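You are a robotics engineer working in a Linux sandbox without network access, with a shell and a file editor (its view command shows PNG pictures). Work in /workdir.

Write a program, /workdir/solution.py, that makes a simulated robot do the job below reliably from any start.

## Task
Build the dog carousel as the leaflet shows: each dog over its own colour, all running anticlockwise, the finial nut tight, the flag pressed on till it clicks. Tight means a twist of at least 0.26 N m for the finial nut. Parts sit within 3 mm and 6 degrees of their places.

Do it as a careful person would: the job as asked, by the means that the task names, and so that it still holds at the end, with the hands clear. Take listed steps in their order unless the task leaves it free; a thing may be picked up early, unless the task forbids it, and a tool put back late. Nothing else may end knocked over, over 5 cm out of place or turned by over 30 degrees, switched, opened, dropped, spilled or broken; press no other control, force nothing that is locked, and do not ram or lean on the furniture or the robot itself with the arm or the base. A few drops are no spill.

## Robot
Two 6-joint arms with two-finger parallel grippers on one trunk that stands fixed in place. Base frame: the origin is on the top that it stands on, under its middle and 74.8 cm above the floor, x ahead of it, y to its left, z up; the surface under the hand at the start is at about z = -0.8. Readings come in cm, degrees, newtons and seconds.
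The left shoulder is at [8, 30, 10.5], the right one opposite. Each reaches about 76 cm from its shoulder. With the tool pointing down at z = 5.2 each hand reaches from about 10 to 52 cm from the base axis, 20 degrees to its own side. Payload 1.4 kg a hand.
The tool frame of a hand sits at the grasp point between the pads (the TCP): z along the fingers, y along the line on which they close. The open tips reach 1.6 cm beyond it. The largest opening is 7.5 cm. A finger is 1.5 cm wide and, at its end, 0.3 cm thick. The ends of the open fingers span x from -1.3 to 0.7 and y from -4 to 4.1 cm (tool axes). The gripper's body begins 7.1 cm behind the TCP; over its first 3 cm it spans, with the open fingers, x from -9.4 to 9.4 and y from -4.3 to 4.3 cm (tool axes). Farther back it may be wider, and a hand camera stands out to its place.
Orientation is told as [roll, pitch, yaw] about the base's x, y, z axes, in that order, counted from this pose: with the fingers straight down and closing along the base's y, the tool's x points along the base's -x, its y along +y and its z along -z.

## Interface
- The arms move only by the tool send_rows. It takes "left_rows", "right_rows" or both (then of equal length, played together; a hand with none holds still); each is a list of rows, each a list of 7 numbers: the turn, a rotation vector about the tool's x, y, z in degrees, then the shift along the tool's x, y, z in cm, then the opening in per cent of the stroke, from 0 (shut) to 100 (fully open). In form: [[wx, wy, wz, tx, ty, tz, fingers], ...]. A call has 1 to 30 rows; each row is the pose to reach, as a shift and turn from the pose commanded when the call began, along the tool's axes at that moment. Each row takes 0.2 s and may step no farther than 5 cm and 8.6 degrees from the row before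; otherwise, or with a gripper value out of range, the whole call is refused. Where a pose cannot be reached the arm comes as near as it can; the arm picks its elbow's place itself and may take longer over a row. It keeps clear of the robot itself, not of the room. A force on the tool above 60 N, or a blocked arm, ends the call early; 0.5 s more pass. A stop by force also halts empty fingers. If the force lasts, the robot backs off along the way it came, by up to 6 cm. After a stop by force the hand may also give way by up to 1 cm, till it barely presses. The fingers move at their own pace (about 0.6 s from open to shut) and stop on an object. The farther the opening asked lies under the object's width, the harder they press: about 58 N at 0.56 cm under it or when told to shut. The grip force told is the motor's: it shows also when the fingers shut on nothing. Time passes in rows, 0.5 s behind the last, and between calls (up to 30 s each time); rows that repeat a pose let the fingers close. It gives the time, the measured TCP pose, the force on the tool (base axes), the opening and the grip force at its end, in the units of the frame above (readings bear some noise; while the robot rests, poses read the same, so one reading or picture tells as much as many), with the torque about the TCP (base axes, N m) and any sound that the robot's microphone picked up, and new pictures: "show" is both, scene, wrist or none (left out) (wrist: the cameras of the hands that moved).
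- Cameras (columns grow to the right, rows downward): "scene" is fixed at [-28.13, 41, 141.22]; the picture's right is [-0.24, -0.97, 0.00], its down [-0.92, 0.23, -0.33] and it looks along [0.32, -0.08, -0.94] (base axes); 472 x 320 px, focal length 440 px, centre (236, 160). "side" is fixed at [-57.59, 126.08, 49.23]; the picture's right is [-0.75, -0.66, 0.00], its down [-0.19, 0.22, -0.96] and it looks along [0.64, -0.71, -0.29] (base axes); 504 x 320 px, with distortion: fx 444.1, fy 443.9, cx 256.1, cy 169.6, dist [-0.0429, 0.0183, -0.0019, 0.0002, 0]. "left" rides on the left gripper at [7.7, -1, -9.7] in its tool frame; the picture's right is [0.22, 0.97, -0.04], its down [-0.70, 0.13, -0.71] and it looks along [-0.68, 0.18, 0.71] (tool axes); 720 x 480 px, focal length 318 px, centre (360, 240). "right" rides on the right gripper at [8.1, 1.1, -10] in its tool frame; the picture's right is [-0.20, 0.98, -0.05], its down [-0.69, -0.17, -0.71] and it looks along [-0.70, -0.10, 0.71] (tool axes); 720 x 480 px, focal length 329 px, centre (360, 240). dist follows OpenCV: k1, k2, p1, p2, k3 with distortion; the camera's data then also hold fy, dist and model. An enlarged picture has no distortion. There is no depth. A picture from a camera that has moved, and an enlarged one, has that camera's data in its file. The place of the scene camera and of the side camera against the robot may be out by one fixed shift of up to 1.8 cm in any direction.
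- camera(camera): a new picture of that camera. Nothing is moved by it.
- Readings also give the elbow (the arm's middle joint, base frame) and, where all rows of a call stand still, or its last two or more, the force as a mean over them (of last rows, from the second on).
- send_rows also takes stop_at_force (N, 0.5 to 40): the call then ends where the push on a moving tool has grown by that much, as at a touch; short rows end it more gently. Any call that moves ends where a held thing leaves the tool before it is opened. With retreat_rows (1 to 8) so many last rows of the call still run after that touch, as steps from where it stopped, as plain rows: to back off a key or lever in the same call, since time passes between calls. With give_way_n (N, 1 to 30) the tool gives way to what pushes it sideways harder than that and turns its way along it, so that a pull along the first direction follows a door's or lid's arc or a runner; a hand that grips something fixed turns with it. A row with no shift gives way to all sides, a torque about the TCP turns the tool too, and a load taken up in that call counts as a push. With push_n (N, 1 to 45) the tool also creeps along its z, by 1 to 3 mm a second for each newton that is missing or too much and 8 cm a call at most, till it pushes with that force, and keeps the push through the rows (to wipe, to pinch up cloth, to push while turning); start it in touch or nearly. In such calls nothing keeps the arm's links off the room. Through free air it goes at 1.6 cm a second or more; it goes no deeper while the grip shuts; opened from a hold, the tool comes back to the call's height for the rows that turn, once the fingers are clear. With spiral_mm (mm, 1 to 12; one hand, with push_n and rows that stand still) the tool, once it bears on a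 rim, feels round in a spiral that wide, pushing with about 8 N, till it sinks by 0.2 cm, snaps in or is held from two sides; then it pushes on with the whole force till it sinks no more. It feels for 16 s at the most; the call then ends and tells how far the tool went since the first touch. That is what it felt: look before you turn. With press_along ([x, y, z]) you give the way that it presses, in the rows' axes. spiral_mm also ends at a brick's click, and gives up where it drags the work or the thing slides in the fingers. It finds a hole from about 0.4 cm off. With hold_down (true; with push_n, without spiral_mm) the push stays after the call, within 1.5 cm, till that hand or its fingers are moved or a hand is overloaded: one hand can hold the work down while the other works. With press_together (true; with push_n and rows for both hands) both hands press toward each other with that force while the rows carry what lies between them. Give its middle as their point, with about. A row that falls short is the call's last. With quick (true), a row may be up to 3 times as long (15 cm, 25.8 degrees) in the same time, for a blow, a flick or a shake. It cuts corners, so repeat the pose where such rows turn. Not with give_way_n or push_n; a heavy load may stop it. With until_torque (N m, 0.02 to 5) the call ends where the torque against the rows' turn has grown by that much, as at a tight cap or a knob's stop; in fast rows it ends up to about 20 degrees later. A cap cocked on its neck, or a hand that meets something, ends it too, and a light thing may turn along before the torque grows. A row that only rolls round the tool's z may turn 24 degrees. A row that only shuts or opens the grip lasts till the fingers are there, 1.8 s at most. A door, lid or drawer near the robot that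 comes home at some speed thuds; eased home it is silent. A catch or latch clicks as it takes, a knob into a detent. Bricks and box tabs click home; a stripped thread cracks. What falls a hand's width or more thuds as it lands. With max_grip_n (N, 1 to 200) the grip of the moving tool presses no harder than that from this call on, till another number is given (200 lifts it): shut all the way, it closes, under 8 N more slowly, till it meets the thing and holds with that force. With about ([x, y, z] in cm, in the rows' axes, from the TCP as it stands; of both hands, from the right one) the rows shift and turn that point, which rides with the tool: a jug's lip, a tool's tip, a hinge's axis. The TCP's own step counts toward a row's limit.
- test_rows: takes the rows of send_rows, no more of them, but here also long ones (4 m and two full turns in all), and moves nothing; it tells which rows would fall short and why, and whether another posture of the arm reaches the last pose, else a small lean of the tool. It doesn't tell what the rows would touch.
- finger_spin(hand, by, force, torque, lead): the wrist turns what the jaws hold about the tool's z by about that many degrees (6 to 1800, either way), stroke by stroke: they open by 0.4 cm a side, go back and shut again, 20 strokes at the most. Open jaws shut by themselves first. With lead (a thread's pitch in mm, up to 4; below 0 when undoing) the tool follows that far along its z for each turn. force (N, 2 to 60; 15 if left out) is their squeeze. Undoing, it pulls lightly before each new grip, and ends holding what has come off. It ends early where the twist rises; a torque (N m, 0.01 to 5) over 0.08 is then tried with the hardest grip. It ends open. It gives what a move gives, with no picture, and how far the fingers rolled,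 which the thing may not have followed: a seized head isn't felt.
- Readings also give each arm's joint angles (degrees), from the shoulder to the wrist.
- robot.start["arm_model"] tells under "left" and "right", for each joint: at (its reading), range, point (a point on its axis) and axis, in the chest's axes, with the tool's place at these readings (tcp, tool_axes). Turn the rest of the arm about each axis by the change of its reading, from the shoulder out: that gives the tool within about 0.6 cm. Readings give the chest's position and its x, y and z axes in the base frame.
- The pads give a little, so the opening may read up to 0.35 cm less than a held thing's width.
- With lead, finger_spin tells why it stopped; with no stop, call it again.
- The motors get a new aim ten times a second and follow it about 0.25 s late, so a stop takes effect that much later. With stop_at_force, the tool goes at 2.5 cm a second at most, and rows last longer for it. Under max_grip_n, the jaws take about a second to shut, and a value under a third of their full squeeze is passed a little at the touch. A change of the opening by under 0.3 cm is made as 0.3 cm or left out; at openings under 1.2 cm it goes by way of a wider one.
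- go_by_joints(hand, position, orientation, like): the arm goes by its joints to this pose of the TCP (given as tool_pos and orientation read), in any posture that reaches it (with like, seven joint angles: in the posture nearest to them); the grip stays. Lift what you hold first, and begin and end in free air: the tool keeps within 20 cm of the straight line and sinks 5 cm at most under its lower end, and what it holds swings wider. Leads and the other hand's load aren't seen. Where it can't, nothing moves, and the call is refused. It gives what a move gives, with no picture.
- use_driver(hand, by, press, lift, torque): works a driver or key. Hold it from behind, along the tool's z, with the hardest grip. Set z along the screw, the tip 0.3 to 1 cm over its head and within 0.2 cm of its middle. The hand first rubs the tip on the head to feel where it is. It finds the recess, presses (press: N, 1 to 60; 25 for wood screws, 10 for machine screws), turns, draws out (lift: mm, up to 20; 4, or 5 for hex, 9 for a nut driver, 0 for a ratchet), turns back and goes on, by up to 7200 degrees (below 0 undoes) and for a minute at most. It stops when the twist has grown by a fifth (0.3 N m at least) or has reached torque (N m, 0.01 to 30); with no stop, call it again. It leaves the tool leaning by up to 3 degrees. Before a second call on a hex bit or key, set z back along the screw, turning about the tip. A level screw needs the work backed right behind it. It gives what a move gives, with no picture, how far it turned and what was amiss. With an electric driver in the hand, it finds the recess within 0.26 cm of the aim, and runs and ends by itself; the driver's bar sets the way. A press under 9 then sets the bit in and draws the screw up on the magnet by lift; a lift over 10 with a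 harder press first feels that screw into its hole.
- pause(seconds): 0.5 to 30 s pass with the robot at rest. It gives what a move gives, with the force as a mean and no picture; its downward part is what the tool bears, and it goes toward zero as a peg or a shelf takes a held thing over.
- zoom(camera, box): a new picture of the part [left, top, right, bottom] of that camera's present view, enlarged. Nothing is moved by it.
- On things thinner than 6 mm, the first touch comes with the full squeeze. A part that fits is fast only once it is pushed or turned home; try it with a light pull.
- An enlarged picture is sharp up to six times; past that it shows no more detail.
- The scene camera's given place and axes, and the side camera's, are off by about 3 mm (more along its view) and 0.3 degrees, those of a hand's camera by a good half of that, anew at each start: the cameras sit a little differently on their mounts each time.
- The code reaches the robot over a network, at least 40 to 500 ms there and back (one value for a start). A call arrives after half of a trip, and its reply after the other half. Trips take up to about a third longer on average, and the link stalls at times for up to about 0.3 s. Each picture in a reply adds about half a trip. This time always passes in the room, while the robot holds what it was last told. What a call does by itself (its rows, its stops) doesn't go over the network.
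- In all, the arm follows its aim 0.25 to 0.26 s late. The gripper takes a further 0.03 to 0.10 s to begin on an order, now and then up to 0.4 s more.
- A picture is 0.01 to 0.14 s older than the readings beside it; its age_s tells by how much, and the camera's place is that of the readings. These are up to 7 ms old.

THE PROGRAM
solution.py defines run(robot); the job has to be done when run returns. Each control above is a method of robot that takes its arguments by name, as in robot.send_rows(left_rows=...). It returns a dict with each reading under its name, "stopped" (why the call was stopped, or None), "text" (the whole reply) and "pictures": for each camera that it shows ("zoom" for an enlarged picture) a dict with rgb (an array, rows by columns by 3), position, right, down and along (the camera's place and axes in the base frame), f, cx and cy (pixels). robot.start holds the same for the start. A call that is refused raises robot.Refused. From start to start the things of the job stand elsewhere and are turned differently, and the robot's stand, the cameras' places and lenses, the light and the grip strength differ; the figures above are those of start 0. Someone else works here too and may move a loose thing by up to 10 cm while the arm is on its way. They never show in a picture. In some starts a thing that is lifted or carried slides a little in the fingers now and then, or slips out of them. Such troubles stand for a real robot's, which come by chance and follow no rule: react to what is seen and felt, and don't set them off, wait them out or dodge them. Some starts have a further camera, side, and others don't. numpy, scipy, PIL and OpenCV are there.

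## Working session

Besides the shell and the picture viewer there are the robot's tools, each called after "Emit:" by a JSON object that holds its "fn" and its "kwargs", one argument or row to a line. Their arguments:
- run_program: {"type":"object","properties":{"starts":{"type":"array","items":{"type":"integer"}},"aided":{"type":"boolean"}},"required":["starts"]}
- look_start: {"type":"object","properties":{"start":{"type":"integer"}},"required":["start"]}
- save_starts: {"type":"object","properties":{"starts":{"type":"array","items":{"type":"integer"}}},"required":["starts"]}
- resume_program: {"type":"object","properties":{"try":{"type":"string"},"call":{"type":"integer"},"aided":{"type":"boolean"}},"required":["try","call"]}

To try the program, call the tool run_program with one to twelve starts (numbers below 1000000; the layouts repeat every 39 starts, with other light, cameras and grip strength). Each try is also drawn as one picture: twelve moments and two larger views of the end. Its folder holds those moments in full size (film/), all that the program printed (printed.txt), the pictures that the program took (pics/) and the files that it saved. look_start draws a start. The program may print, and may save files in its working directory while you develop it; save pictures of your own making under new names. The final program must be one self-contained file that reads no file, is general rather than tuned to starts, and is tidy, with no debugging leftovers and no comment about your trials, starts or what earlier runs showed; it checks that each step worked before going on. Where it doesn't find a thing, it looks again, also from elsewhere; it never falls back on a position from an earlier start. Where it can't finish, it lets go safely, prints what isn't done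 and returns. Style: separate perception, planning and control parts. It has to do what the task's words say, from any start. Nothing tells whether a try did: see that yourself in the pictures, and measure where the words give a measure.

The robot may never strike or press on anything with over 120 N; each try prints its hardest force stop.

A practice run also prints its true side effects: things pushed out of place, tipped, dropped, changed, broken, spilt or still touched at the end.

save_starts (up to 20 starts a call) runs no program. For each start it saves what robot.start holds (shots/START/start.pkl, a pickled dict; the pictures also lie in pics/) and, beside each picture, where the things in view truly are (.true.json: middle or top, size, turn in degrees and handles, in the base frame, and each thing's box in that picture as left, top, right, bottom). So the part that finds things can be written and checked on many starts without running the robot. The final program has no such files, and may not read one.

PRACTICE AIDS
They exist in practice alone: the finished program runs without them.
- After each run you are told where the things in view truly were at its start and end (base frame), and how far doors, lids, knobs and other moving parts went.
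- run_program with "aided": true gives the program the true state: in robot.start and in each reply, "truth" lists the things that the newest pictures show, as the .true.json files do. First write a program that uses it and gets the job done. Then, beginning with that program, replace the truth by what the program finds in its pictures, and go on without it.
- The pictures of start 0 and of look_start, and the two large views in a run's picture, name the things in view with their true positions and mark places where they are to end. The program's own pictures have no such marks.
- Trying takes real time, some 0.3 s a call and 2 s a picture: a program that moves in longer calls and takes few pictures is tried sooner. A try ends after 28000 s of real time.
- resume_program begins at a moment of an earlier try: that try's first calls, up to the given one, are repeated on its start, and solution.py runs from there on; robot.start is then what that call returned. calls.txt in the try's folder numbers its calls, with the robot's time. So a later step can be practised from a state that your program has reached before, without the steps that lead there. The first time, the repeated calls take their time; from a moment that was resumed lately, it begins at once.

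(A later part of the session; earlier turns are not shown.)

```bash
cd /workdir && cat src/c_search.py && cat dev/u3.py dev/lib.py
```

```text
# ======================================================================================
# Perception: searching the table
# ======================================================================================

class Plan:
    """A grid over the table onto which a picture can be laid as seen from above."""

    def __init__(self, picture, low, high, cell):
        self.picture, self.low, self.cell = picture, np.array(low, float), cell
        self.shape = tuple(np.ceil((np.array(high) - self.low) / cell).astype(int))

    def lay(self, image, z):
        corners = np.float32([[0, 0], [0, 50], [50, 0], [50, 50]])
        pixels = self.picture.project(self.point(corners[:, ::-1], z))[0]
        warp = cv2.getPerspectiveTransform(corners, np.float32(pixels))
        return cv2.warpPerspective(np.float32(image), warp, self.shape[::-1], flags=cv2.WARP_INVERSE_MAP | 1)

    def point(self, index, z):
        return np.insert(self.low + np.asarray(index, float) * self.cell, 2, z, axis=-1)

    def fetched(self, layer, offset):
        """The layer's values at a fixed offset from each cell."""
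        shift = np.float32([[1, 0, -offset[1] / self.cell], [0, 1, -offset[0] / self.cell]])
        return cv2.warpAffine(layer, shift, self.shape[::-1], flags=cv2.INTER_NEAREST)

    def blurred(self, layer, width):
        return cv2.GaussianBlur(layer, (0, 0), width / self.cell)

    def peaks(self, scores, angles, z, count):
        """The best few separate poses, from one score layer for each angle."""
        best, angle = np.full(self.shape, -np.inf, np.float32), np.zeros(self.shape, np.float32)
        for score, own in zip(scores, angles):
            angle[score > best] = own
            best = np.maximum(best, score)
        for _ in range(count):
            at = np.unravel_index(best.argmax(), self.shape)
            yield pose(self.point(at, z)) @ spin(angle[at])
            cv2.circle(best, (int(at[1]), int(at[0])), int(3 / self.cell), -1e9, -1)


def disc(radius):
    return cv2.getStructuringElement(cv2.MORPH_ELLIPSE, (2 * int(radius) + 1,) * 2)


def stitched(whole, tiles, factor):
    """The data of one large picture made of a camera's whole view and enlarged parts of it."""
    rgb = cv2.resize(np.float32(whole["rgb"]), None, fx=factor, fy=factor, interpolation=cv2.INTER_LINEAR)
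    out = {**whole, "rgb": rgb, **{key: whole[key] * factor for key in ("f", "cx", "cy")}}
    for tile in tiles:
        k = out["f"] / tile["f"]
        x, y = (out[key] - 0.5 - k * (tile[key] - 0.5) for key in ("cx", "cy"))
        patch, warp = np.float32(tile["rgb"]), np.float32([[k, 0, x], [0, k, y]])
        under = cv2.warpAffine(rgb, warp, patch.shape[1::-1], flags=cv2.WARP_INVERSE_MAP)
        patch *= np.median((under[::4, ::4] + 1) / (patch[::4, ::4] + 1), (0, 1))
        cv2.warpAffine(patch, warp, rgb.shape[1::-1], rgb, borderMode=cv2.BORDER_TRANSPARENT)
    return out


def rack_figures(frame, scale, links, holes):
    poles = [Figure("pole", frame @ pose(RACK_HOLES[k] * scale), scale, links) for k in holes]
    return [Figure("rack", frame, scale, links)] + poles


def alike(name):
    """Bit mask of the paints that may be mistaken for this one."""
    def near(a, b):
        if "stripes" in (a, b):
            return a == b or any(near(a if b == "stripes" else b, other) for other in ("red", "cream"))
        (hue, coloured, _), (other_hue, other_coloured, _) = PAINTS[a], PAINTS[b]
        return abs(wrap(hue - other_hue)) < 45 if coloured and other_coloured else coloured == other_coloured
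    return sum(1 << PAINT[other] for other in PAINTS if near(name, other))


class Search:
    """Looks for things in one picture of the table."""

    def __init__(self, picture, table, low, high, hidden=None):
        self.picture, self.table, self.low, self.high = picture, table, low, high
        self.eye = picture.now()[:3, 3]
        self.sharpness = picture.f / picture.project(picture.on_level(picture.size / 2, table))[1]
        self.colours = picture.colours(cv2.GaussianBlur(picture.rgb, (0, 0), 0.8))
        self.likeness = functools.cache(lambda name: np.float32(picture.palette.likeness(PAINT[name], *self.colours)))
        self.taken = np.zeros(picture.rgb.shape[:2], np.int32) if hidden is None else -np.int32(hidden)
        self.known, self.walls = [], []

    def like(self, name):
        """How well each pixel suits a paint that no known thing accounts for."""
        return self.likeness(name) * (self.taken & alike(name) == 0)

    def take(self, figures):
        """Marks things as known, so that nothing else is taken for them."""
        for figure in figures:
            self.known.append(Figure(figure.kind, figure.now(), figure.size(), fitted=False))
            pixels, depth = self.picture.project(place(figure.now(), outline_points(figure.kind) * figure.size()))
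            low, high = np.clip([pixels.min(0) - 6, pixels.max(0) + 7], 0, self.picture.size).astype(int)
            grid = np.mgrid[low[0]:high[0]:2, low[1]:high[1]:2].reshape(2, -1).T
            paints = cast([figure], self.eye, self.picture.rays(grid))[1]
            for paint in np.unique(paints[paints != NOTHING]) if depth.min() > 2 else []:
                patch = np.zeros((high - low)[::-1], np.uint8)
                patch[tuple((grid[paints == paint] - low).T[::-1])] = 1
                patch = cv2.dilate(patch, disc(max(2, 0.35 * self.sharpness)))
                self.taken[low[1]:high[1], low[0]:high[0]] |= np.int32(patch) << paint

    def deck(self, scale, scale_spread):
        plan, z = Plan(self.picture, self.low, self.high, 0.4), self.table + DECK_TOP
        layers = {name: plan.blurred(plan.lay(self.like(name), z), 0.5) for name in DOGS}
        angles = range(0, 360, 8)
        scores = (sum(np.sqrt(plan.fetched(layers[name], RING * scale * heading(angle + 60 * k)) + 1e-4)
                      for k, name in enumerate(DOGS)) for angle in angles)
        decks = [Figure("deck", frame, scale, [Link(frame[:3, 3], [0, 0, 4, 0.4, 0.4, 0, scale_spread])])
                 for frame in plan.peaks(scores, angles, self.table, 3)]
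        for deck in decks:
            Fit([self.picture], [deck]).explore(3, 300).refine((5, 3, 2.5))
        deck = max(decks, key=Figure.support)
        return deck if deck.support() > 0.45 else None

    def leaflets(self, deck):
        """Blocks for the sheets that lean behind the deck, found by their lower edges."""
        plan = Plan(self.picture, deck[:2] - 70, deck[:2] + 70, 0.5)
        _, saturation, value = self.colours
        paper = plan.lay(ramp(saturation / hue_of(self.picture.palette.table)[1], 0.7, 0.4) * ramp(value, 0.4, 0.7), self.table)
        bare = plan.lay(self._table_like(), self.table)
        found = []
        for angle in range(-44, 45, 2):
            upright = cv2.getRotationMatrix2D((140, 140), -angle, 1)
            behind, before = (cv2.warpAffine(layer, upright, (280, 280), flags=cv2.WARP_INVERSE_MAP | 1)
                              for layer in (paper, bare))
            edge = cv2.blur(behind[159:224] * before[154:219], (72, 1))
            found += [(edge[row, column], angle, deck + place(spin(angle), [row / 2 + 8.2, column / 2 - 70, 0]))
                      for column, row in enumerate(edge.argmax(0)) if edge[row, column] > 0.3]
        kept = []
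        for _, angle, middle in sorted(found, key=lambda edge: -edge[0]):
            if all((np.abs(place(inverse(frame), middle)[:2]) > [7, 32]).any() for frame in kept):
                kept.append(pose(middle) @ spin(angle))
        self.walls = [Block(frame @ pose(rotation=turn([0, 26, 0])) @ pose([2, 0, 15]), [2, 20, 15]) for frame in kept]
        return self.walls

    def clutter(self):
        """Whatever else lies about."""
        value = np.float32(self.colours[2])
        reach = disc(max(1, 0.2 * self.sharpness))
        odd = ~self._table_like() | (cv2.erode(value, reach) < 0.55 * cv2.dilate(value, reach))
        odd &= cv2.dilate(np.uint8(self.taken != 0), disc(0.7 * self.sharpness)) == 0
        plan = Plan(self.picture, self.low, self.high, 0.5)
        return Clutter(plan, plan.blurred(plan.lay(odd, self.table + 1.0), 0.5) > 0.35, self.table)

    def _table_like(self):
        hue, saturation, _ = self.colours
        own_hue, own, _ = hue_of(self.picture.palette.table)
        return (np.abs(wrap(hue - own_hue)) * own < 6) & (saturation > 0.45 * own) & (saturation < own + 0.22)

    def _bands(self):
        """Thin white and thin gold streaks, as on the poles."""
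        reach = disc(0.8 * self.sharpness)
        return (cv2.morphologyEx(np.float32(-self.colours[1]), cv2.MORPH_TOPHAT, reach) * self.like("white"),
                cv2.morphologyEx(self.like("gold"), cv2.MORPH_TOPHAT, reach))

    def rack(self, scale, holes):
        """The rack, found by the poles that stand in the given holes."""
        plan = Plan(self.picture, self.low, self.high, 0.2)
        white, gold = (plan.blurred(sum(plan.lay(layer, self.table + z * scale) for z in np.arange(4, 12.2, 0.45)),
                                    0.15) for layer in self._bands())
        pole = np.sqrt(white * np.sqrt(gold + 0.3) + 1e-6)
        angles = np.arange(0, 180 if len(holes) == len(RACK_HOLES) else 360, 4)
        scores = (sum(plan.fetched(pole, hole) for hole in place(spin(angle), RACK_HOLES[holes] * scale))
                  for angle in angles)
        racks = [rack_figures(frame, scale, [Link(frame[:3, 3], [0, 0, 2, 0.2, 0.2, 0])], holes)
                 for frame in plan.peaks(scores, angles, self.table, 12) if self._open(frame[:3, 3])][:4]
        for figures in racks:
            Fit([self.picture], figures + self.known).refine((4, 2.5))
        best = max(racks, key=support_of, default=[])
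        return best[0] if support_of(best) > 0.15 else None

    def part(self, kind, scale, shunned=(), level=None):
        """The loose part of this kind as a fitted figure, or None; level is the height of what it lies on."""
        level = self.table if level is None else level
        guesses = sorted((guess for spot in self._spots(kind, level, shunned)
                          for guess in self._guesses(kind, scale, spot, level)), key=lambda guess: -guess[0])
        best = None
        for score, frame in guesses[:5]:
            if score > max(0.2, guesses[0][0] - 0.2):
                figure = Figure(kind, frame, scale, [sliding(kind, frame, scale, 6, 0.3)])
                Fit([self.picture], [figure] + self.known).refine((5, 3, 2.5))
                figure.merit = score + figure.support()
                if figure.support() > 0.3 and figure.found > 10 and figure.merit > (best.merit if best else 0.95):
                    best = figure
        return best

    def _open(self, point):
        """Whether a point lies in the searched area with no leaflet before it."""
        sight = point + unit(self.eye - point) * np.arange(0.0, 40.0)[:, None]
        return (((point[:2] > self.low) & (point[:2] < self.high)).all()
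                and all(wall.distance(sight).min() > -0.5 for wall in self.walls))

    def _spots(self, kind, level, shunned):
        """Pixels in the middle of patches that have the part's colour and about its size."""
        shrink = min(1.0, 3.0 / self.sharpness)
        size = SHAPES[kind][0][0].bound * (1.8 if kind == "flag" else 1.0) * self.sharpness * shrink

        def blurred(layer, share):
            small = cv2.resize(layer, None, fx=shrink, fy=shrink, interpolation=cv2.INTER_AREA)
            return cv2.GaussianBlur(small, (0, 0), share * size)

        like = self.like(MAIN_PAINT[kind]) ** 2
        if kind == "pole":
            white, gold = (cv2.GaussianBlur(layer, (0, 0), 0.5 * self.sharpness) for layer in self._bands())
            like = np.sqrt(white * (gold + 0.01))
        answer = blurred(like, 0.45) - blurred(like, 1.0)
        rows, columns = np.nonzero((answer == cv2.dilate(answer, disc(size / 2))) & (answer > 0.1 * answer.max()))
        spots = (np.stack([columns, rows], 1)[np.argsort(-answer[rows, columns])[:60]] + 0.5) / shrink
        return [spot for spot, point in zip(spots, self.picture.on_level(spots, level + 1.0))
                if self._open(point) and all(norm((point - other)[:2]) > 2.5 for other in shunned)][:6]

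    def _guesses(self, kind, scale, spot, level):
        """Scores and poses of the part's likeness laid over a spot, for every way that it may lie."""
        bound = np.linalg.norm(outline_points(kind) - middle_of(kind), axis=1).max()
        half, free = (30, 18) if kind == "pole" else (20, 10)
        step = 1.4 * bound * self.picture.f / self.picture.project(self.picture.on_level(spot, level))[1] / half
        grid = np.float32(spot + step * np.stack(np.mgrid[-half - free:half + free + 1,
                                                          -half - free:half + free + 1][::-1], -1))
        taken = cv2.remap(np.float32(self.taken), grid, None, cv2.INTER_NEAREST).astype(int)
        window = functools.cache(lambda name: cv2.remap(self.likeness(name), grid, None, 1) * (taken & alike(name) == 0))
        rays = self.picture.rays(grid[free:-free, free:-free]).reshape(-1, 3)

        def amount(name, mask):
            return cv2.matchTemplate(window(name), np.float32(mask), cv2.TM_CCORR)

        for rest in rests(kind):
            height = level + place(rest, middle_of(kind))[2] * scale
            doubt = 0.0 if rest[2, 2] > 0.95 or kind in ("flag", "pole") else 0.1 if rest[2, 2] > -0.95 else 0.25
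            found = []
            for angle in [0] if is_round(kind, rest) else range(0, 360, 4 if kind == "pole" else 15):
                frame = pose([*self.picture.on_level(spot, height)[:2], level]) @ spin(angle) @ scaled(rest, scale)
                paints = cast([Figure(kind, frame, scale)], self.eye, rays)[1].reshape(2 * half + 1, -1)
                body = np.uint8(paints != NOTHING)
                ring = cv2.dilate(body, disc(6)) - cv2.dilate(body, disc(1))
                score = sum(amount(list(PAINTS)[p], paints == p) for p in np.unique(paints[body > 0])) / body.sum()
                score -= amount(MAIN_PAINT[kind], ring) / math.sqrt(ring.sum() * body.sum()) + doubt
                y, x = np.unravel_index(score.argmax(), score.shape)
                shift = self.picture.on_level(grid[y + half, x + half], height) - self.picture.on_level(spot, height)
                found.append((float(score[y, x]), shifted(frame, shift)))
            yield from (guess for k, guess in enumerate(found)
                        if guess[0] >= max(found[k - 1][0], found[(k + 1) % len(found)][0]))
exec(open('dev/lib.py').read())
def survey(run,s):
    L=pickle.load(open(f'runs/0{run}_start{s}/log.pkl','rb'));tr=truth_of(s);t0=time.time()
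    sc=[e['r']['pictures']['scene'] for e in L if e['tag']=='scene'][0];pal=Palette.from_whites(sc['rgb'])
    p=Picture(stitched(sc,[e['r']['pictures']['zoom'] for e in L if e['tag']=='tile'],3),pal);z=tr[0]['foot_top_z'][0]
    S=Search(p,z,(5,-40),(65,85));deck=S.deck(.97,.03)
    if deck is None: print(s,'no deck');return p,[],S
    c=deck.now()[:3,3];g=c+np.array([r*heading(a) for r in range(9,24,2) for a in range(90,271,6)]);col=p.sample(p.project(g)[0][None])[0]
    pal.table=np.median(col[hue_of(col)[1]>.15],0)
    S=Search(p,z,c[:2]-[55,55],c[:2]+[30,55]);S.take([deck]);S.leaflets(c);k=deck.size();figs=[deck];T=truth_figs(tr);off=c-T[0].frame[:3,3];msg=f'{s} s {k:.3f}/{T[0].scale:.3f} {deck.support():.2f} t{time.time()-t0:.1f}'
    for kind in('ceiling','roof','column','rack','foot')+DOGS+('nut','flag'):
        f=S.rack(k,list(range(6))) if kind=='rack' else S.part(kind,k)
        if f is None: msg+=f' {kind.upper()}?';continue
        fs=rack_figures(f.now(),k,[],range(6)) if kind=='rack' else [f];S.take(fs);figs+=fs
        t=[x for x in T if x.kind==fs[-1].kind];msg+=f' {kind[:3]}{f.support():.1f}/{getattr(f,"merit",0):.1f}'
        if t:
            d,a=min(gap(shifted(fs[-1].now(),-off),x.frame) for x in t)
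            if d>.6 or (kind in DOGS and a>6): msg+=f'[{d:.1f},{a:.0f}]'
    print(msg,'%.1fs'%(time.time()-t0));return p,figs,S
if __name__=='__main__':
  ims=[]
  for a in sys.argv[2:]:
    run,s=map(int,a.split(':'));p,figs,S=survey(run,s);im=draw(p,figs,text=a) if figs else np.uint8(p.rgb)
    for w in S.walls: cv2.polylines(im,[np.int32(p.project(place(w.frame,w.half*[[-1,-1,-1],[-1,1,-1],[-1,1,1],[-1,-1,1]]))[0])],1,(255,0,0),3)
    C=S.clutter()
    for c in cv2.findContours(np.uint8(C.apart==0),cv2.RETR_LIST,1)[0]: cv2.polylines(im,[np.int32(p.project(C.plan.point(c[:,0,::-1],S.table+1))[0])],1,(255,255,0),2)
    ims.append(im)
    pickle.dump([(f.kind,f.now(),f.size()) for f in figs],open(f'dev/sv{s}.pkl','wb'))
  sheet(ims,3,sys.argv[1],H=1500)
import glob,sys,os,json
for _f in sorted(glob.glob('/workdir/src/*.py')): exec(compile(open(_f).read(),_f,'exec'))
exec(open('/workdir/exp/base.py').read().replace('def run(','def xrun('))
np.set_printoptions(precision=2,suppress=True,linewidth=200)
def kind_of(n):
    for k in('deck','foot','column','ceiling','roof','pole','nut','flag')+DOGS:
        if k in n.split(): return k
def truth_figs(tr,kinds=None):
    s=(tr[0]['size'][0]+tr[0]['size'][2])/(15+19.3)
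    return [Figure(kind_of(t['name']),pose([*t['centre'][:2],t['foot_top_z'][0]])@spin(t['yaw']),s,fitted=kinds is None or kind_of(t['name']) in kinds) for t in tr]
def reading(r,h='left'):
    return pose(r[h+'_tool_pos'],Rotation.from_euler('xyz',r[h+'_orientation'],degrees=True).as_matrix()@DOWN)
def draw(p,figs,k=1,text=''):
    im=np.clip(p.rgb[...,::-1]*150/p.level,0,255).astype(np.uint8);im=cv2.resize(im,None,fx=k,fy=k,interpolation=cv2.INTER_CUBIC)
    e=Edges(p,figs)
    if len(e.owner):
        u=p.project(e.points())[0];m,st=e.search(u,4)
        for a,b,c in zip(u,m,st):
            cv2.circle(im,tuple(np.round(((a+.5)*k-.5)*16).astype(int)),16,(0,255,0) if abs(b)<1.5 and c>.2 else (0,0,255) if c>.2 else (255,0,255),-1,cv2.LINE_AA,4)
    cv2.putText(im,text,(4,16),0,.55,(0,255,255),1)
    return im
def sheet(ims,n,out='/workdir/v/a.png',W=1900,H=1400):
    h=max(i.shape[0] for i in ims);w=max(i.shape[1] for i in ims)
    o=[cv2.copyMakeBorder(i,0,h-i.shape[0],0,w-i.shape[1],cv2.BORDER_CONSTANT) for i in ims]
    while len(o)%n:o.append(o[0]*0)
    m=np.vstack([np.hstack(o[j:j+n]) for j in range(0,len(o),n)]);s=min(1,W/m.shape[1],H/m.shape[0])
    cv2.imwrite(out,cv2.resize(m,None,fx=s,fy=s,interpolation=cv2.INTER_AREA))
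def rect(ps,F,s,xr,zr,S,y=0,g=.5):
    xx,zz=np.meshgrid(np.arange(xr[0],xr[1],1/S),np.arange(zr[1],zr[0],-1/S))
    im=np.zeros(xx.shape+(3,),np.uint8)
    for p in ps:
        u=p.project(place(F,np.stack([xx,0*xx+y,zz],-1)*s))[0];m=p.shows(u,0)
        im[m]=np.clip(255*(p.sample(u)[...,::-1]/255)**.75,0,255)[m]
    for x in np.arange(np.ceil(xr[0]/g)*g,xr[1],g):
        for z in np.arange(np.ceil(zr[0]/g)*g,zr[1],g):
            cv2.circle(im,(int(round((x-xr[0])*S)),int(round((zr[1]-z)*S))),2 if x%1==0 and z%1==0 else 1,(255,255,0),-1)
            if x==0 and z%1==0: cv2.putText(im,f'{z:g}',(0,int((zr[1]-z)*S)+4),0,.45,(0,0,0),1)
        if x%1==0: cv2.putText(im,f'{x:g}',(int((x-xr[0])*S)-6,12),0,.45,(0,0,0),1)
    return im
def truth_of(s): return json.load(open(f'/workdir/shots/{s}/pics/000_scene.true.json'))['things']
def truth_figs(tr,kinds=None):
    s=(tr[0]['size'][0]+tr[0]['size'][2])/(15+19.3);out=[]
    for t in tr:
        k=kind_of(t['name']);F=pose([*t['centre'][:2],t['foot_top_z'][0]])@spin(t['yaw']-90*(k=='deck'))
        if k in DOGS:F=F@pose([-.17*s,0,0])
        if k!='flag':out.append(Figure(k,F,s,fitted=kinds is None or k in kinds))
    return out
def paint_samples(p,figs,step=4):
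    g=np.stack(np.meshgrid(np.arange(2,p.size[0],step),np.arange(2,p.size[1],step)),-1)
    _,pa,ow=cast(figs,p.now()[:3,3],p.rays(g.reshape(-1,2)));lab=(ow*100+pa).reshape(g.shape[:2])
    ok=ndimage.minimum_filter(lab,3)==ndimage.maximum_filter(lab,3)
    return {(figs[l//100].kind if l>=0 else '',list(PAINT)[l%100] if l>=0 else 'table'):p.rgb[g[...,1],g[...,0]][ok&(lab==l)] for l in np.unique(lab[ok])}
```

```bash
cd /workdir && cat src/d_space.py src/e_world.py
```

```text
# ======================================================================================
# Planning: free space
# ======================================================================================

STROKE = 7.5
FINGER_END = 1.6
POINTING_DOWN = np.diag([-1.0, 1.0, -1.0])


class Block:
    """An obstacle: a box with half sizes, or a cylinder about its z axis."""

    def __init__(self, frame, half, cylinder=False):
        self.frame, self.half = frame, np.asarray(half, float)
        self.corner = self.half[0] if cylinder else 0.0
        self.extent = np.abs(frame[:3, :3]) @ self.half

    @classmethod
    def post(cls, frame, radius, bottom, top):
        return cls(frame @ pose([0, 0, (bottom + top) / 2]), [radius, radius, (top - bottom) / 2], True)

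    def distance(self, points):
        p = np.abs((points - self.frame[:3, 3]) @ self.frame[:3, :3]) - self.half
        x, y, z = p[..., 0] + self.corner, p[..., 1] + self.corner, p[..., 2]
        flat = np.hypot(np.maximum(x, 0), np.maximum(y, 0)) + np.minimum(np.maximum(x, y), 0) - self.corner
        return np.hypot(np.maximum(flat, 0), np.maximum(z, 0)) + np.minimum(np.maximum(flat, z), 0)

    def spheres(self):
        """Rows of x, y, z and radius along its outside."""
        radius = self.half.min()
        inner, step = self.half - radius, max(1.4 * radius, 0.8)
        x, y, z = (np.linspace(-h, h, int(math.ceil(2 * h / step)) + 1) for h in inner)
        flat = itertools.product(x, y)
        if self.corner:
            flat = [inner[0] * heading(a)[:2] for a in np.linspace(0, 360, int(4 * inner[0]) + 1, endpoint=False)]
        return np.insert(place(self.frame, [[*p, h] for p in flat for h in z]), 3, radius, axis=1)


@functools.cache
def solids(kind, scale):
    """Blocks that stand in for a part, in its own frame."""
    cone = [(np.interp(z + 0.15, [0, HUB_BOTTOM], [ROOF_RADIUS, HUB_RADIUS]), z, z + 0.5) for z in np.arange(0, 3, 0.5)]
    posts = {
        "deck": [(DECK_RADIUS, 0, DECK_TOP), (MAST_RADIUS, DECK_TOP, MAST_TOP)],
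        "foot": [(FOOT_RADIUS, 0, FOOT_HEIGHT)],
        "column": [(COLUMN_RADIUS, 0, COLUMN_HEIGHT)],
        "pole": [(POLE_RADIUS, 0, POLE_LENGTH), (BEAD_RADIUS, BEAD_BOTTOM, BEAD_TOP)],
        "ceiling": [(CEILING_RADIUS, 0, CEILING_TOP), (KNOB_RADIUS, CEILING_TOP, KNOB_TOP)],
        "roof": cone + [(HUB_RADIUS, 3, HUB_TOP)],
        "nut": [(NUT_RADIUS, 0, NUT_SIDE), (PEG_RADIUS, NUT_SIDE, NUT_TOP)],
        "flag": [(CAP_RADIUS, 0, CAP_HEIGHT), (STAFF_RADIUS, CAP_HEIGHT, FLAG_TOP)],
    }
    boxes = {
        "rack": [((0, 0, RACK_TOP / 2), (*RACK_HALF, RACK_TOP / 2))],
        "flag": [((1.2, 0, 3.45), (1.1, 0.1, 0.35))],
        **dict.fromkeys(DOGS, [((-0.05, 0, 1.02), (1.7, DOG_HALF, 1.02)), ((1.8, 0, 2.5), (0.8, DOG_HALF, 0.5)),
                               ((-2.0, 0, 2.25), (0.27, DOG_HALF, 0.42))]),
    }
    return ([Block.post(np.eye(4), *(scale * np.array(post))) for post in posts.get(kind, [])]
            + [Block(pose(scale * np.array(middle)), scale * np.array(half)) for middle, half in boxes.get(kind, [])])


def blocks_of(kind, frame, scale):
    return [Block(frame @ block.frame, block.half, block.corner > 0) for block in solids(kind, scale)]


def spheres_of(kind, frame, scale):
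    return np.vstack([block.spheres() for block in blocks_of(kind, frame, scale)])


class Clutter:
    """Unknown low things on the table, from a mask of what is not bare in a plan view."""

    def __init__(self, plan, mask, table):
        self.plan = plan
        self.apart = ndimage.distance_transform_edt(~mask) * plan.cell
        self.top = table + np.minimum(2.5 + 2 * plan.cell * ndimage.distance_transform_edt(mask), 8.0)
        self.extent = np.array([*(np.array(mask.shape) * plan.cell / 2), 4.0])
        self.frame = pose(np.append(plan.low, table) + self.extent)

    def distance(self, points):
        cells = np.clip(((points[..., :2] - self.plan.low) / self.plan.cell + 0.5).astype(int), 0,
                        np.array(self.plan.shape) - 1)
        x, y = cells[..., 0], cells[..., 1]
        return np.hypot(self.apart[x, y], np.maximum(points[..., 2] - self.top[x, y], 0))


def finger_section(z):
    """Back edge, front edge (tool x) and thickness of a finger at a place along the tool's z."""
    back = np.interp(z, [-5.8, -4.6, -4.2, -3.3, FINGER_END], [-9.1, -9.1, -7.2, -5.2, -0.75])
    front = np.interp(z, [-5.8, FINGER_END], [0.9, 0.5])
    thickness = np.interp(z, [-5.0, -4.0, -2.0, 0.0, FINGER_END], [2.9, 2.1, 1.1, 0.5, 0.28])
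    return back, front, thickness


def hand_spheres(camera):
    """Rows of x, y, z, radius and side (which finger it rides on) that fill the hand."""
    rows = []
    z = FINGER_END - 0.15
    while z > -5.0:
        back, front, thickness = finger_section(z)
        radius = thickness / 2
        step = max(0.5, 1.3 * radius)
        for x in np.linspace(back + radius, front - radius, int((front - back - thickness) / step) + 2):
            rows += [[x, side * radius, z, radius, side] for side in (-1, 1)]
        z -= step
    rows += [[x, side * 2.1, -5.3, 0.8, side] for x in np.linspace(-8.4, 0.2, 7) for side in (-1, 1)]
    rows += [[x, y, -6.7, 1.15, 0] for x in np.linspace(-8.4, -0.2, 6) for y in np.linspace(-3.2, 3.2, 5)]
    rows += [[-4.4, 0, z, 3.0, 0] for z in (-9.5, -12, -14.5, -17)] + [[-7.8, 0, -8.8, 1.8, 0]]
    eye = np.asarray(camera) + 0.8 * unit(camera)
    rows += [[*p, 0.55, 0] for p in np.linspace([-1.2, 0, -11.3], eye, 10)[:-1]] + [[*eye, 1.7, 0]]
    return np.array(rows, float)


class Body:
    """Spheres that cover one arm, grown a little with their distance from the tool point."""

    def __init__(self, kinematics, camera):
        self.kinematics = kinematics
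        self.hand = hand_spheres(camera)
        growth = 0.03 * np.maximum(np.linalg.norm(self.hand[:, :3], axis=1) - 2.0, 0.0)
        self.hand[:, 3] += growth
        self.hand[:, 1] += growth * self.hand[:, 4]

    def spheres(self, joints, width, load=None):
        """Centres (poses x spheres x 3) and radii; load holds rows of x, y, z, radius in the tool."""
        tools, points = self.kinematics.chain(joints)
        local = self.hand[:, :4].copy()
        local[:, 1] += self.hand[:, 4] * width / 2
        if load is not None:
            local = np.vstack([local, load])
        centres = [local[:, :3] @ tools[:, :3, :3].transpose(0, 2, 1) + tools[:, None, :3, 3]]
        shoulder, elbow, wrist, middle = points.transpose(1, 0, 2)
        motor = np.cross(unit(middle - wrist), unit(np.cross(UP, shoulder - self.kinematics.base)))
        links = [(middle + 5.5 * motor, 4.2), (wrist, 4.8), ((wrist + middle) / 2, 4.5), (elbow, 6.0)]
        links += [(elbow + s * (wrist - elbow), 4.0) for s in (0.2, 0.35, 0.5, 0.65, 0.8)]
        links += [(shoulder + s * (elbow - shoulder), 4.2) for s in (0.55, 0.7, 0.85)]
        centres.append(np.stack([c for c, _ in links], 1))
        return np.concatenate(centres, 1), np.concatenate([local[:, 3], [r for _, r in links]])

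    def blocks(self, joints):
        """The arm as an obstacle to the other one."""
        (centres,), radii = self.spheres(joints, 0.0)
        tool = self.kinematics.forward(joints)
        return ([Block.post(pose(c), r + 0.5, -r - 0.5, r + 0.5) for c, r in zip(centres[-13:], radii[-13:])]
                + [Block(tool @ pose([-4.3, 0, -8]), [5.7, 6.0, 10.0])])


class Space:
    """Clearances and paths of one arm, with a given opening and load, among obstacles."""

    def __init__(self, body, blocks, floor, width, load=None):
        self.body, self.blocks, self.floor, self.width, self.load = body, blocks, floor, width, load
        self.kinematics = body.kinematics

    def clearance(self, joints, cap=4.0):
        joints = np.atleast_2d(joints)
        centres, radii = self.body.spheres(joints, self.width, self.load)
        least = np.minimum((centres[..., 2] - radii).min(1) - self.floor, cap)
        low, high = (centres - radii[:, None]).min(1), (centres + radii[:, None]).max(1)
        for block in self.blocks:
            middle = block.frame[:3, 3]
            apart = np.maximum(low - middle, middle - high) - block.extent
            near = np.flatnonzero(apart.max(1) < np.maximum(least, 0.0))
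            if len(near):
                least[near] = np.minimum(least[near], (block.distance(centres[near]) - radii).min(1))
        return np.minimum(least, self._from_upper_arm(joints, centres[:, :-12], radii[:-12]))

    def _from_upper_arm(self, joints, centres, radii):
        points = self.kinematics.chain(joints)[1]
        offset, along = centres - points[:, :1], unit(points[:, 1:2] - points[:, :1])
        reach = np.clip((offset * along).sum(-1, keepdims=True), 0.0, self.kinematics.UPPER)
        return (np.linalg.norm(offset - reach * along, axis=-1) - radii).min(1) - 4.5

    def tool_clearance(self, tools, cap=4.0):
        """Clearance of tool poses; poses out of reach get a large negative value."""
        joints, margin = self.kinematics.solve(tools)
        out = np.full(len(joints), -9.0)
        if (margin > 0).any():
            out[margin > 0] = self.clearance(joints[margin > 0], cap)
        return out

    def path(self, start, goal, wanted=2.0, tries=600):
        """Joint waypoints from start to goal, or None. Near its ends it may be as tight as they are."""
        ends = np.array([start, goal])
        tight = np.minimum(self.clearance(ends) - 0.15, wanted)

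        def free(a, b):
            steps = np.linspace(a, b, int(np.abs(b - a).max() / 1.5) + 2)
            away = np.abs(steps[:, None] - ends).max(-1)
            need = np.minimum((tight + 0.12 * np.maximum(away - 3.0, 0.0)).min(1), wanted)
            return bool((self.clearance(steps, wanted + 0.1) >= need).all())

        if free(start, goal):
            return [start, goal]
        for lift in (10, 20, 35, 50):
            for first, second in ((1, 1), (0, 1), (1, 0)):
                route = [start, self._raised(start, lift * first), self._raised(goal, lift * second), goal]
                if all(free(a, b) for a, b in zip(route, route[1:])):
                    return self._shortened(route, free)
        route = self._grown(start, goal, free, tries)
        return self._shortened(route, free) if route else None

    def _raised(self, joints, lift):
        limits = self.kinematics.limits
        return np.clip(joints + lift * np.array([0, -0.7, 0.0, 0.3, 0, 0]), limits[:, 0] + 1, limits[:, 1] - 1)

    def _grown(self, start, goal, free, tries):
        random = np.random.default_rng(0)
        low = np.minimum(np.minimum(start, goal), [min(start[0], goal[0]) - 25, -50, 40, -10, 45, -100])
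        high = np.maximum(np.maximum(start, goal), [max(start[0], goal[0]) + 25, 30, 140, 86, 135, 100])
        low, high = np.maximum(low, self.kinematics.limits[:, 0]), np.minimum(high, self.kinematics.limits[:, 1])
        trees = [[[start]], [[goal]]]
        for attempt in range(tries):
            own, other = trees[attempt % 2], trees[1 - attempt % 2]
            target = random.uniform(low, high)
            branch = min(own, key=lambda b: norm(b[-1] - target))
            step = target - branch[-1]
            new = branch[-1] + step * min(1.0, random.uniform(8, 50) / norm(step))
            if not free(branch[-1], new):
                continue
            own.append(branch + [new])
            mate = min(other, key=lambda b: norm(b[-1] - new))
            if free(new, mate[-1]):
                route = own[-1] + mate[::-1]
                return route[::-1] if attempt % 2 else route
        return None

    @staticmethod
    def _shortened(route, free):
        out, at = [route[0]], 0
        while at < len(route) - 1:
            at = next(k for k in range(len(route) - 1, at, -1) if k == at + 1 or free(route[at], route[k]))
            out.append(route[at])
        return out


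# ======================================================================================
# Planning: what is known about the work
# ======================================================================================

POLE_FOOT = DECK_TOP - 1.5
CEILING_LEVEL = DECK_TOP + FOOT_HEIGHT + COLUMN_HEIGHT - CEILING_SEAT
NUT_LEVEL = CEILING_LEVEL + CEILING_TOP + HUB_TOP
LEVELS = {  # height over the deck's underside when seated, and when just meeting its pin or hole
    "foot": (DECK_TOP, MAST_TOP), "column": (DECK_TOP + FOOT_HEIGHT, MAST_TOP), "pole": (POLE_FOOT, DECK_TOP),
    "ceiling": (CEILING_LEVEL, MAST_TOP), "roof": (CEILING_LEVEL + CEILING_TOP, MAST_TOP),
    "nut": (NUT_LEVEL, MAST_TOP), "flag": (NUT_LEVEL + NUT_SHOULDER, NUT_LEVEL + NUT_TOP),
    **dict.fromkeys(DOGS, (POLE_FOOT + BEAD_TOP - DOG_BELLY, POLE_FOOT + POLE_LENGTH - DOG_BELLY)),
}
ORDER = ("foot", "column", *["pole"] * 6, "blue", "green", "yellow", "orange", "red", "purple",
         "ceiling", "roof", "nut", "flag")


@dataclass(eq=False)
class Part:
    """A thing of the kit. frame is relative to parent (deck, rack, arm or nothing), and None while unknown."""
    kind: str
    frame: np.ndarray = None
    parent: object = None
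    slot: int = None

    def where(self):
        return self.frame if self.parent is None else self.parent.where() @ self.frame

    def put(self, frame, parent=None):
        self.frame, self.parent = frame if parent is None else inverse(parent.where()) @ frame, parent


class World:
    def __init__(self, table):
        self.table, self.scale = table, 0.97
        self.deck, self.rack = Part("deck"), Part("rack")
        self.parts = [Part(kind) for kind in ORDER]
        self.fixtures, self.clutter, self.area = [], [], None

    def things(self, without=None):
        """Everything with a known place that no hand holds."""
        return [part for part in [self.deck, self.rack] + self.parts if part.frame is not None
                and part is not without and (part.parent is None or part.parent in (self.deck, self.rack))
                and (without is None or part.parent is not without)]

    def built(self, kind=None):
        return [part for part in self.parts if part.parent is self.deck and kind in (None, part.kind)]

    def blocks(self, without=None):
        return self.fixtures + [block for part in self.things(without)
                                for block in blocks_of(part.kind, part.where(), self.scale)]

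    def seat(self, kind, slot=None):
        """Where a part belongs; dogs look anticlockwise."""
        frame = pose(UP * LEVELS[kind][0] * self.scale)
        if kind in DOGS or kind == "pole":
            slot = DOGS.index(kind) if kind in DOGS else slot
            frame = spin(60 * slot) @ pose([RING * self.scale, 0, 0]) @ spin(90) @ frame
        return self.deck.where() @ frame

    def stroke(self, kind):
        """How far a part goes down from meeting its pin or hole to its seat."""
        return (LEVELS[kind][1] - LEVELS[kind][0]) * self.scale
```

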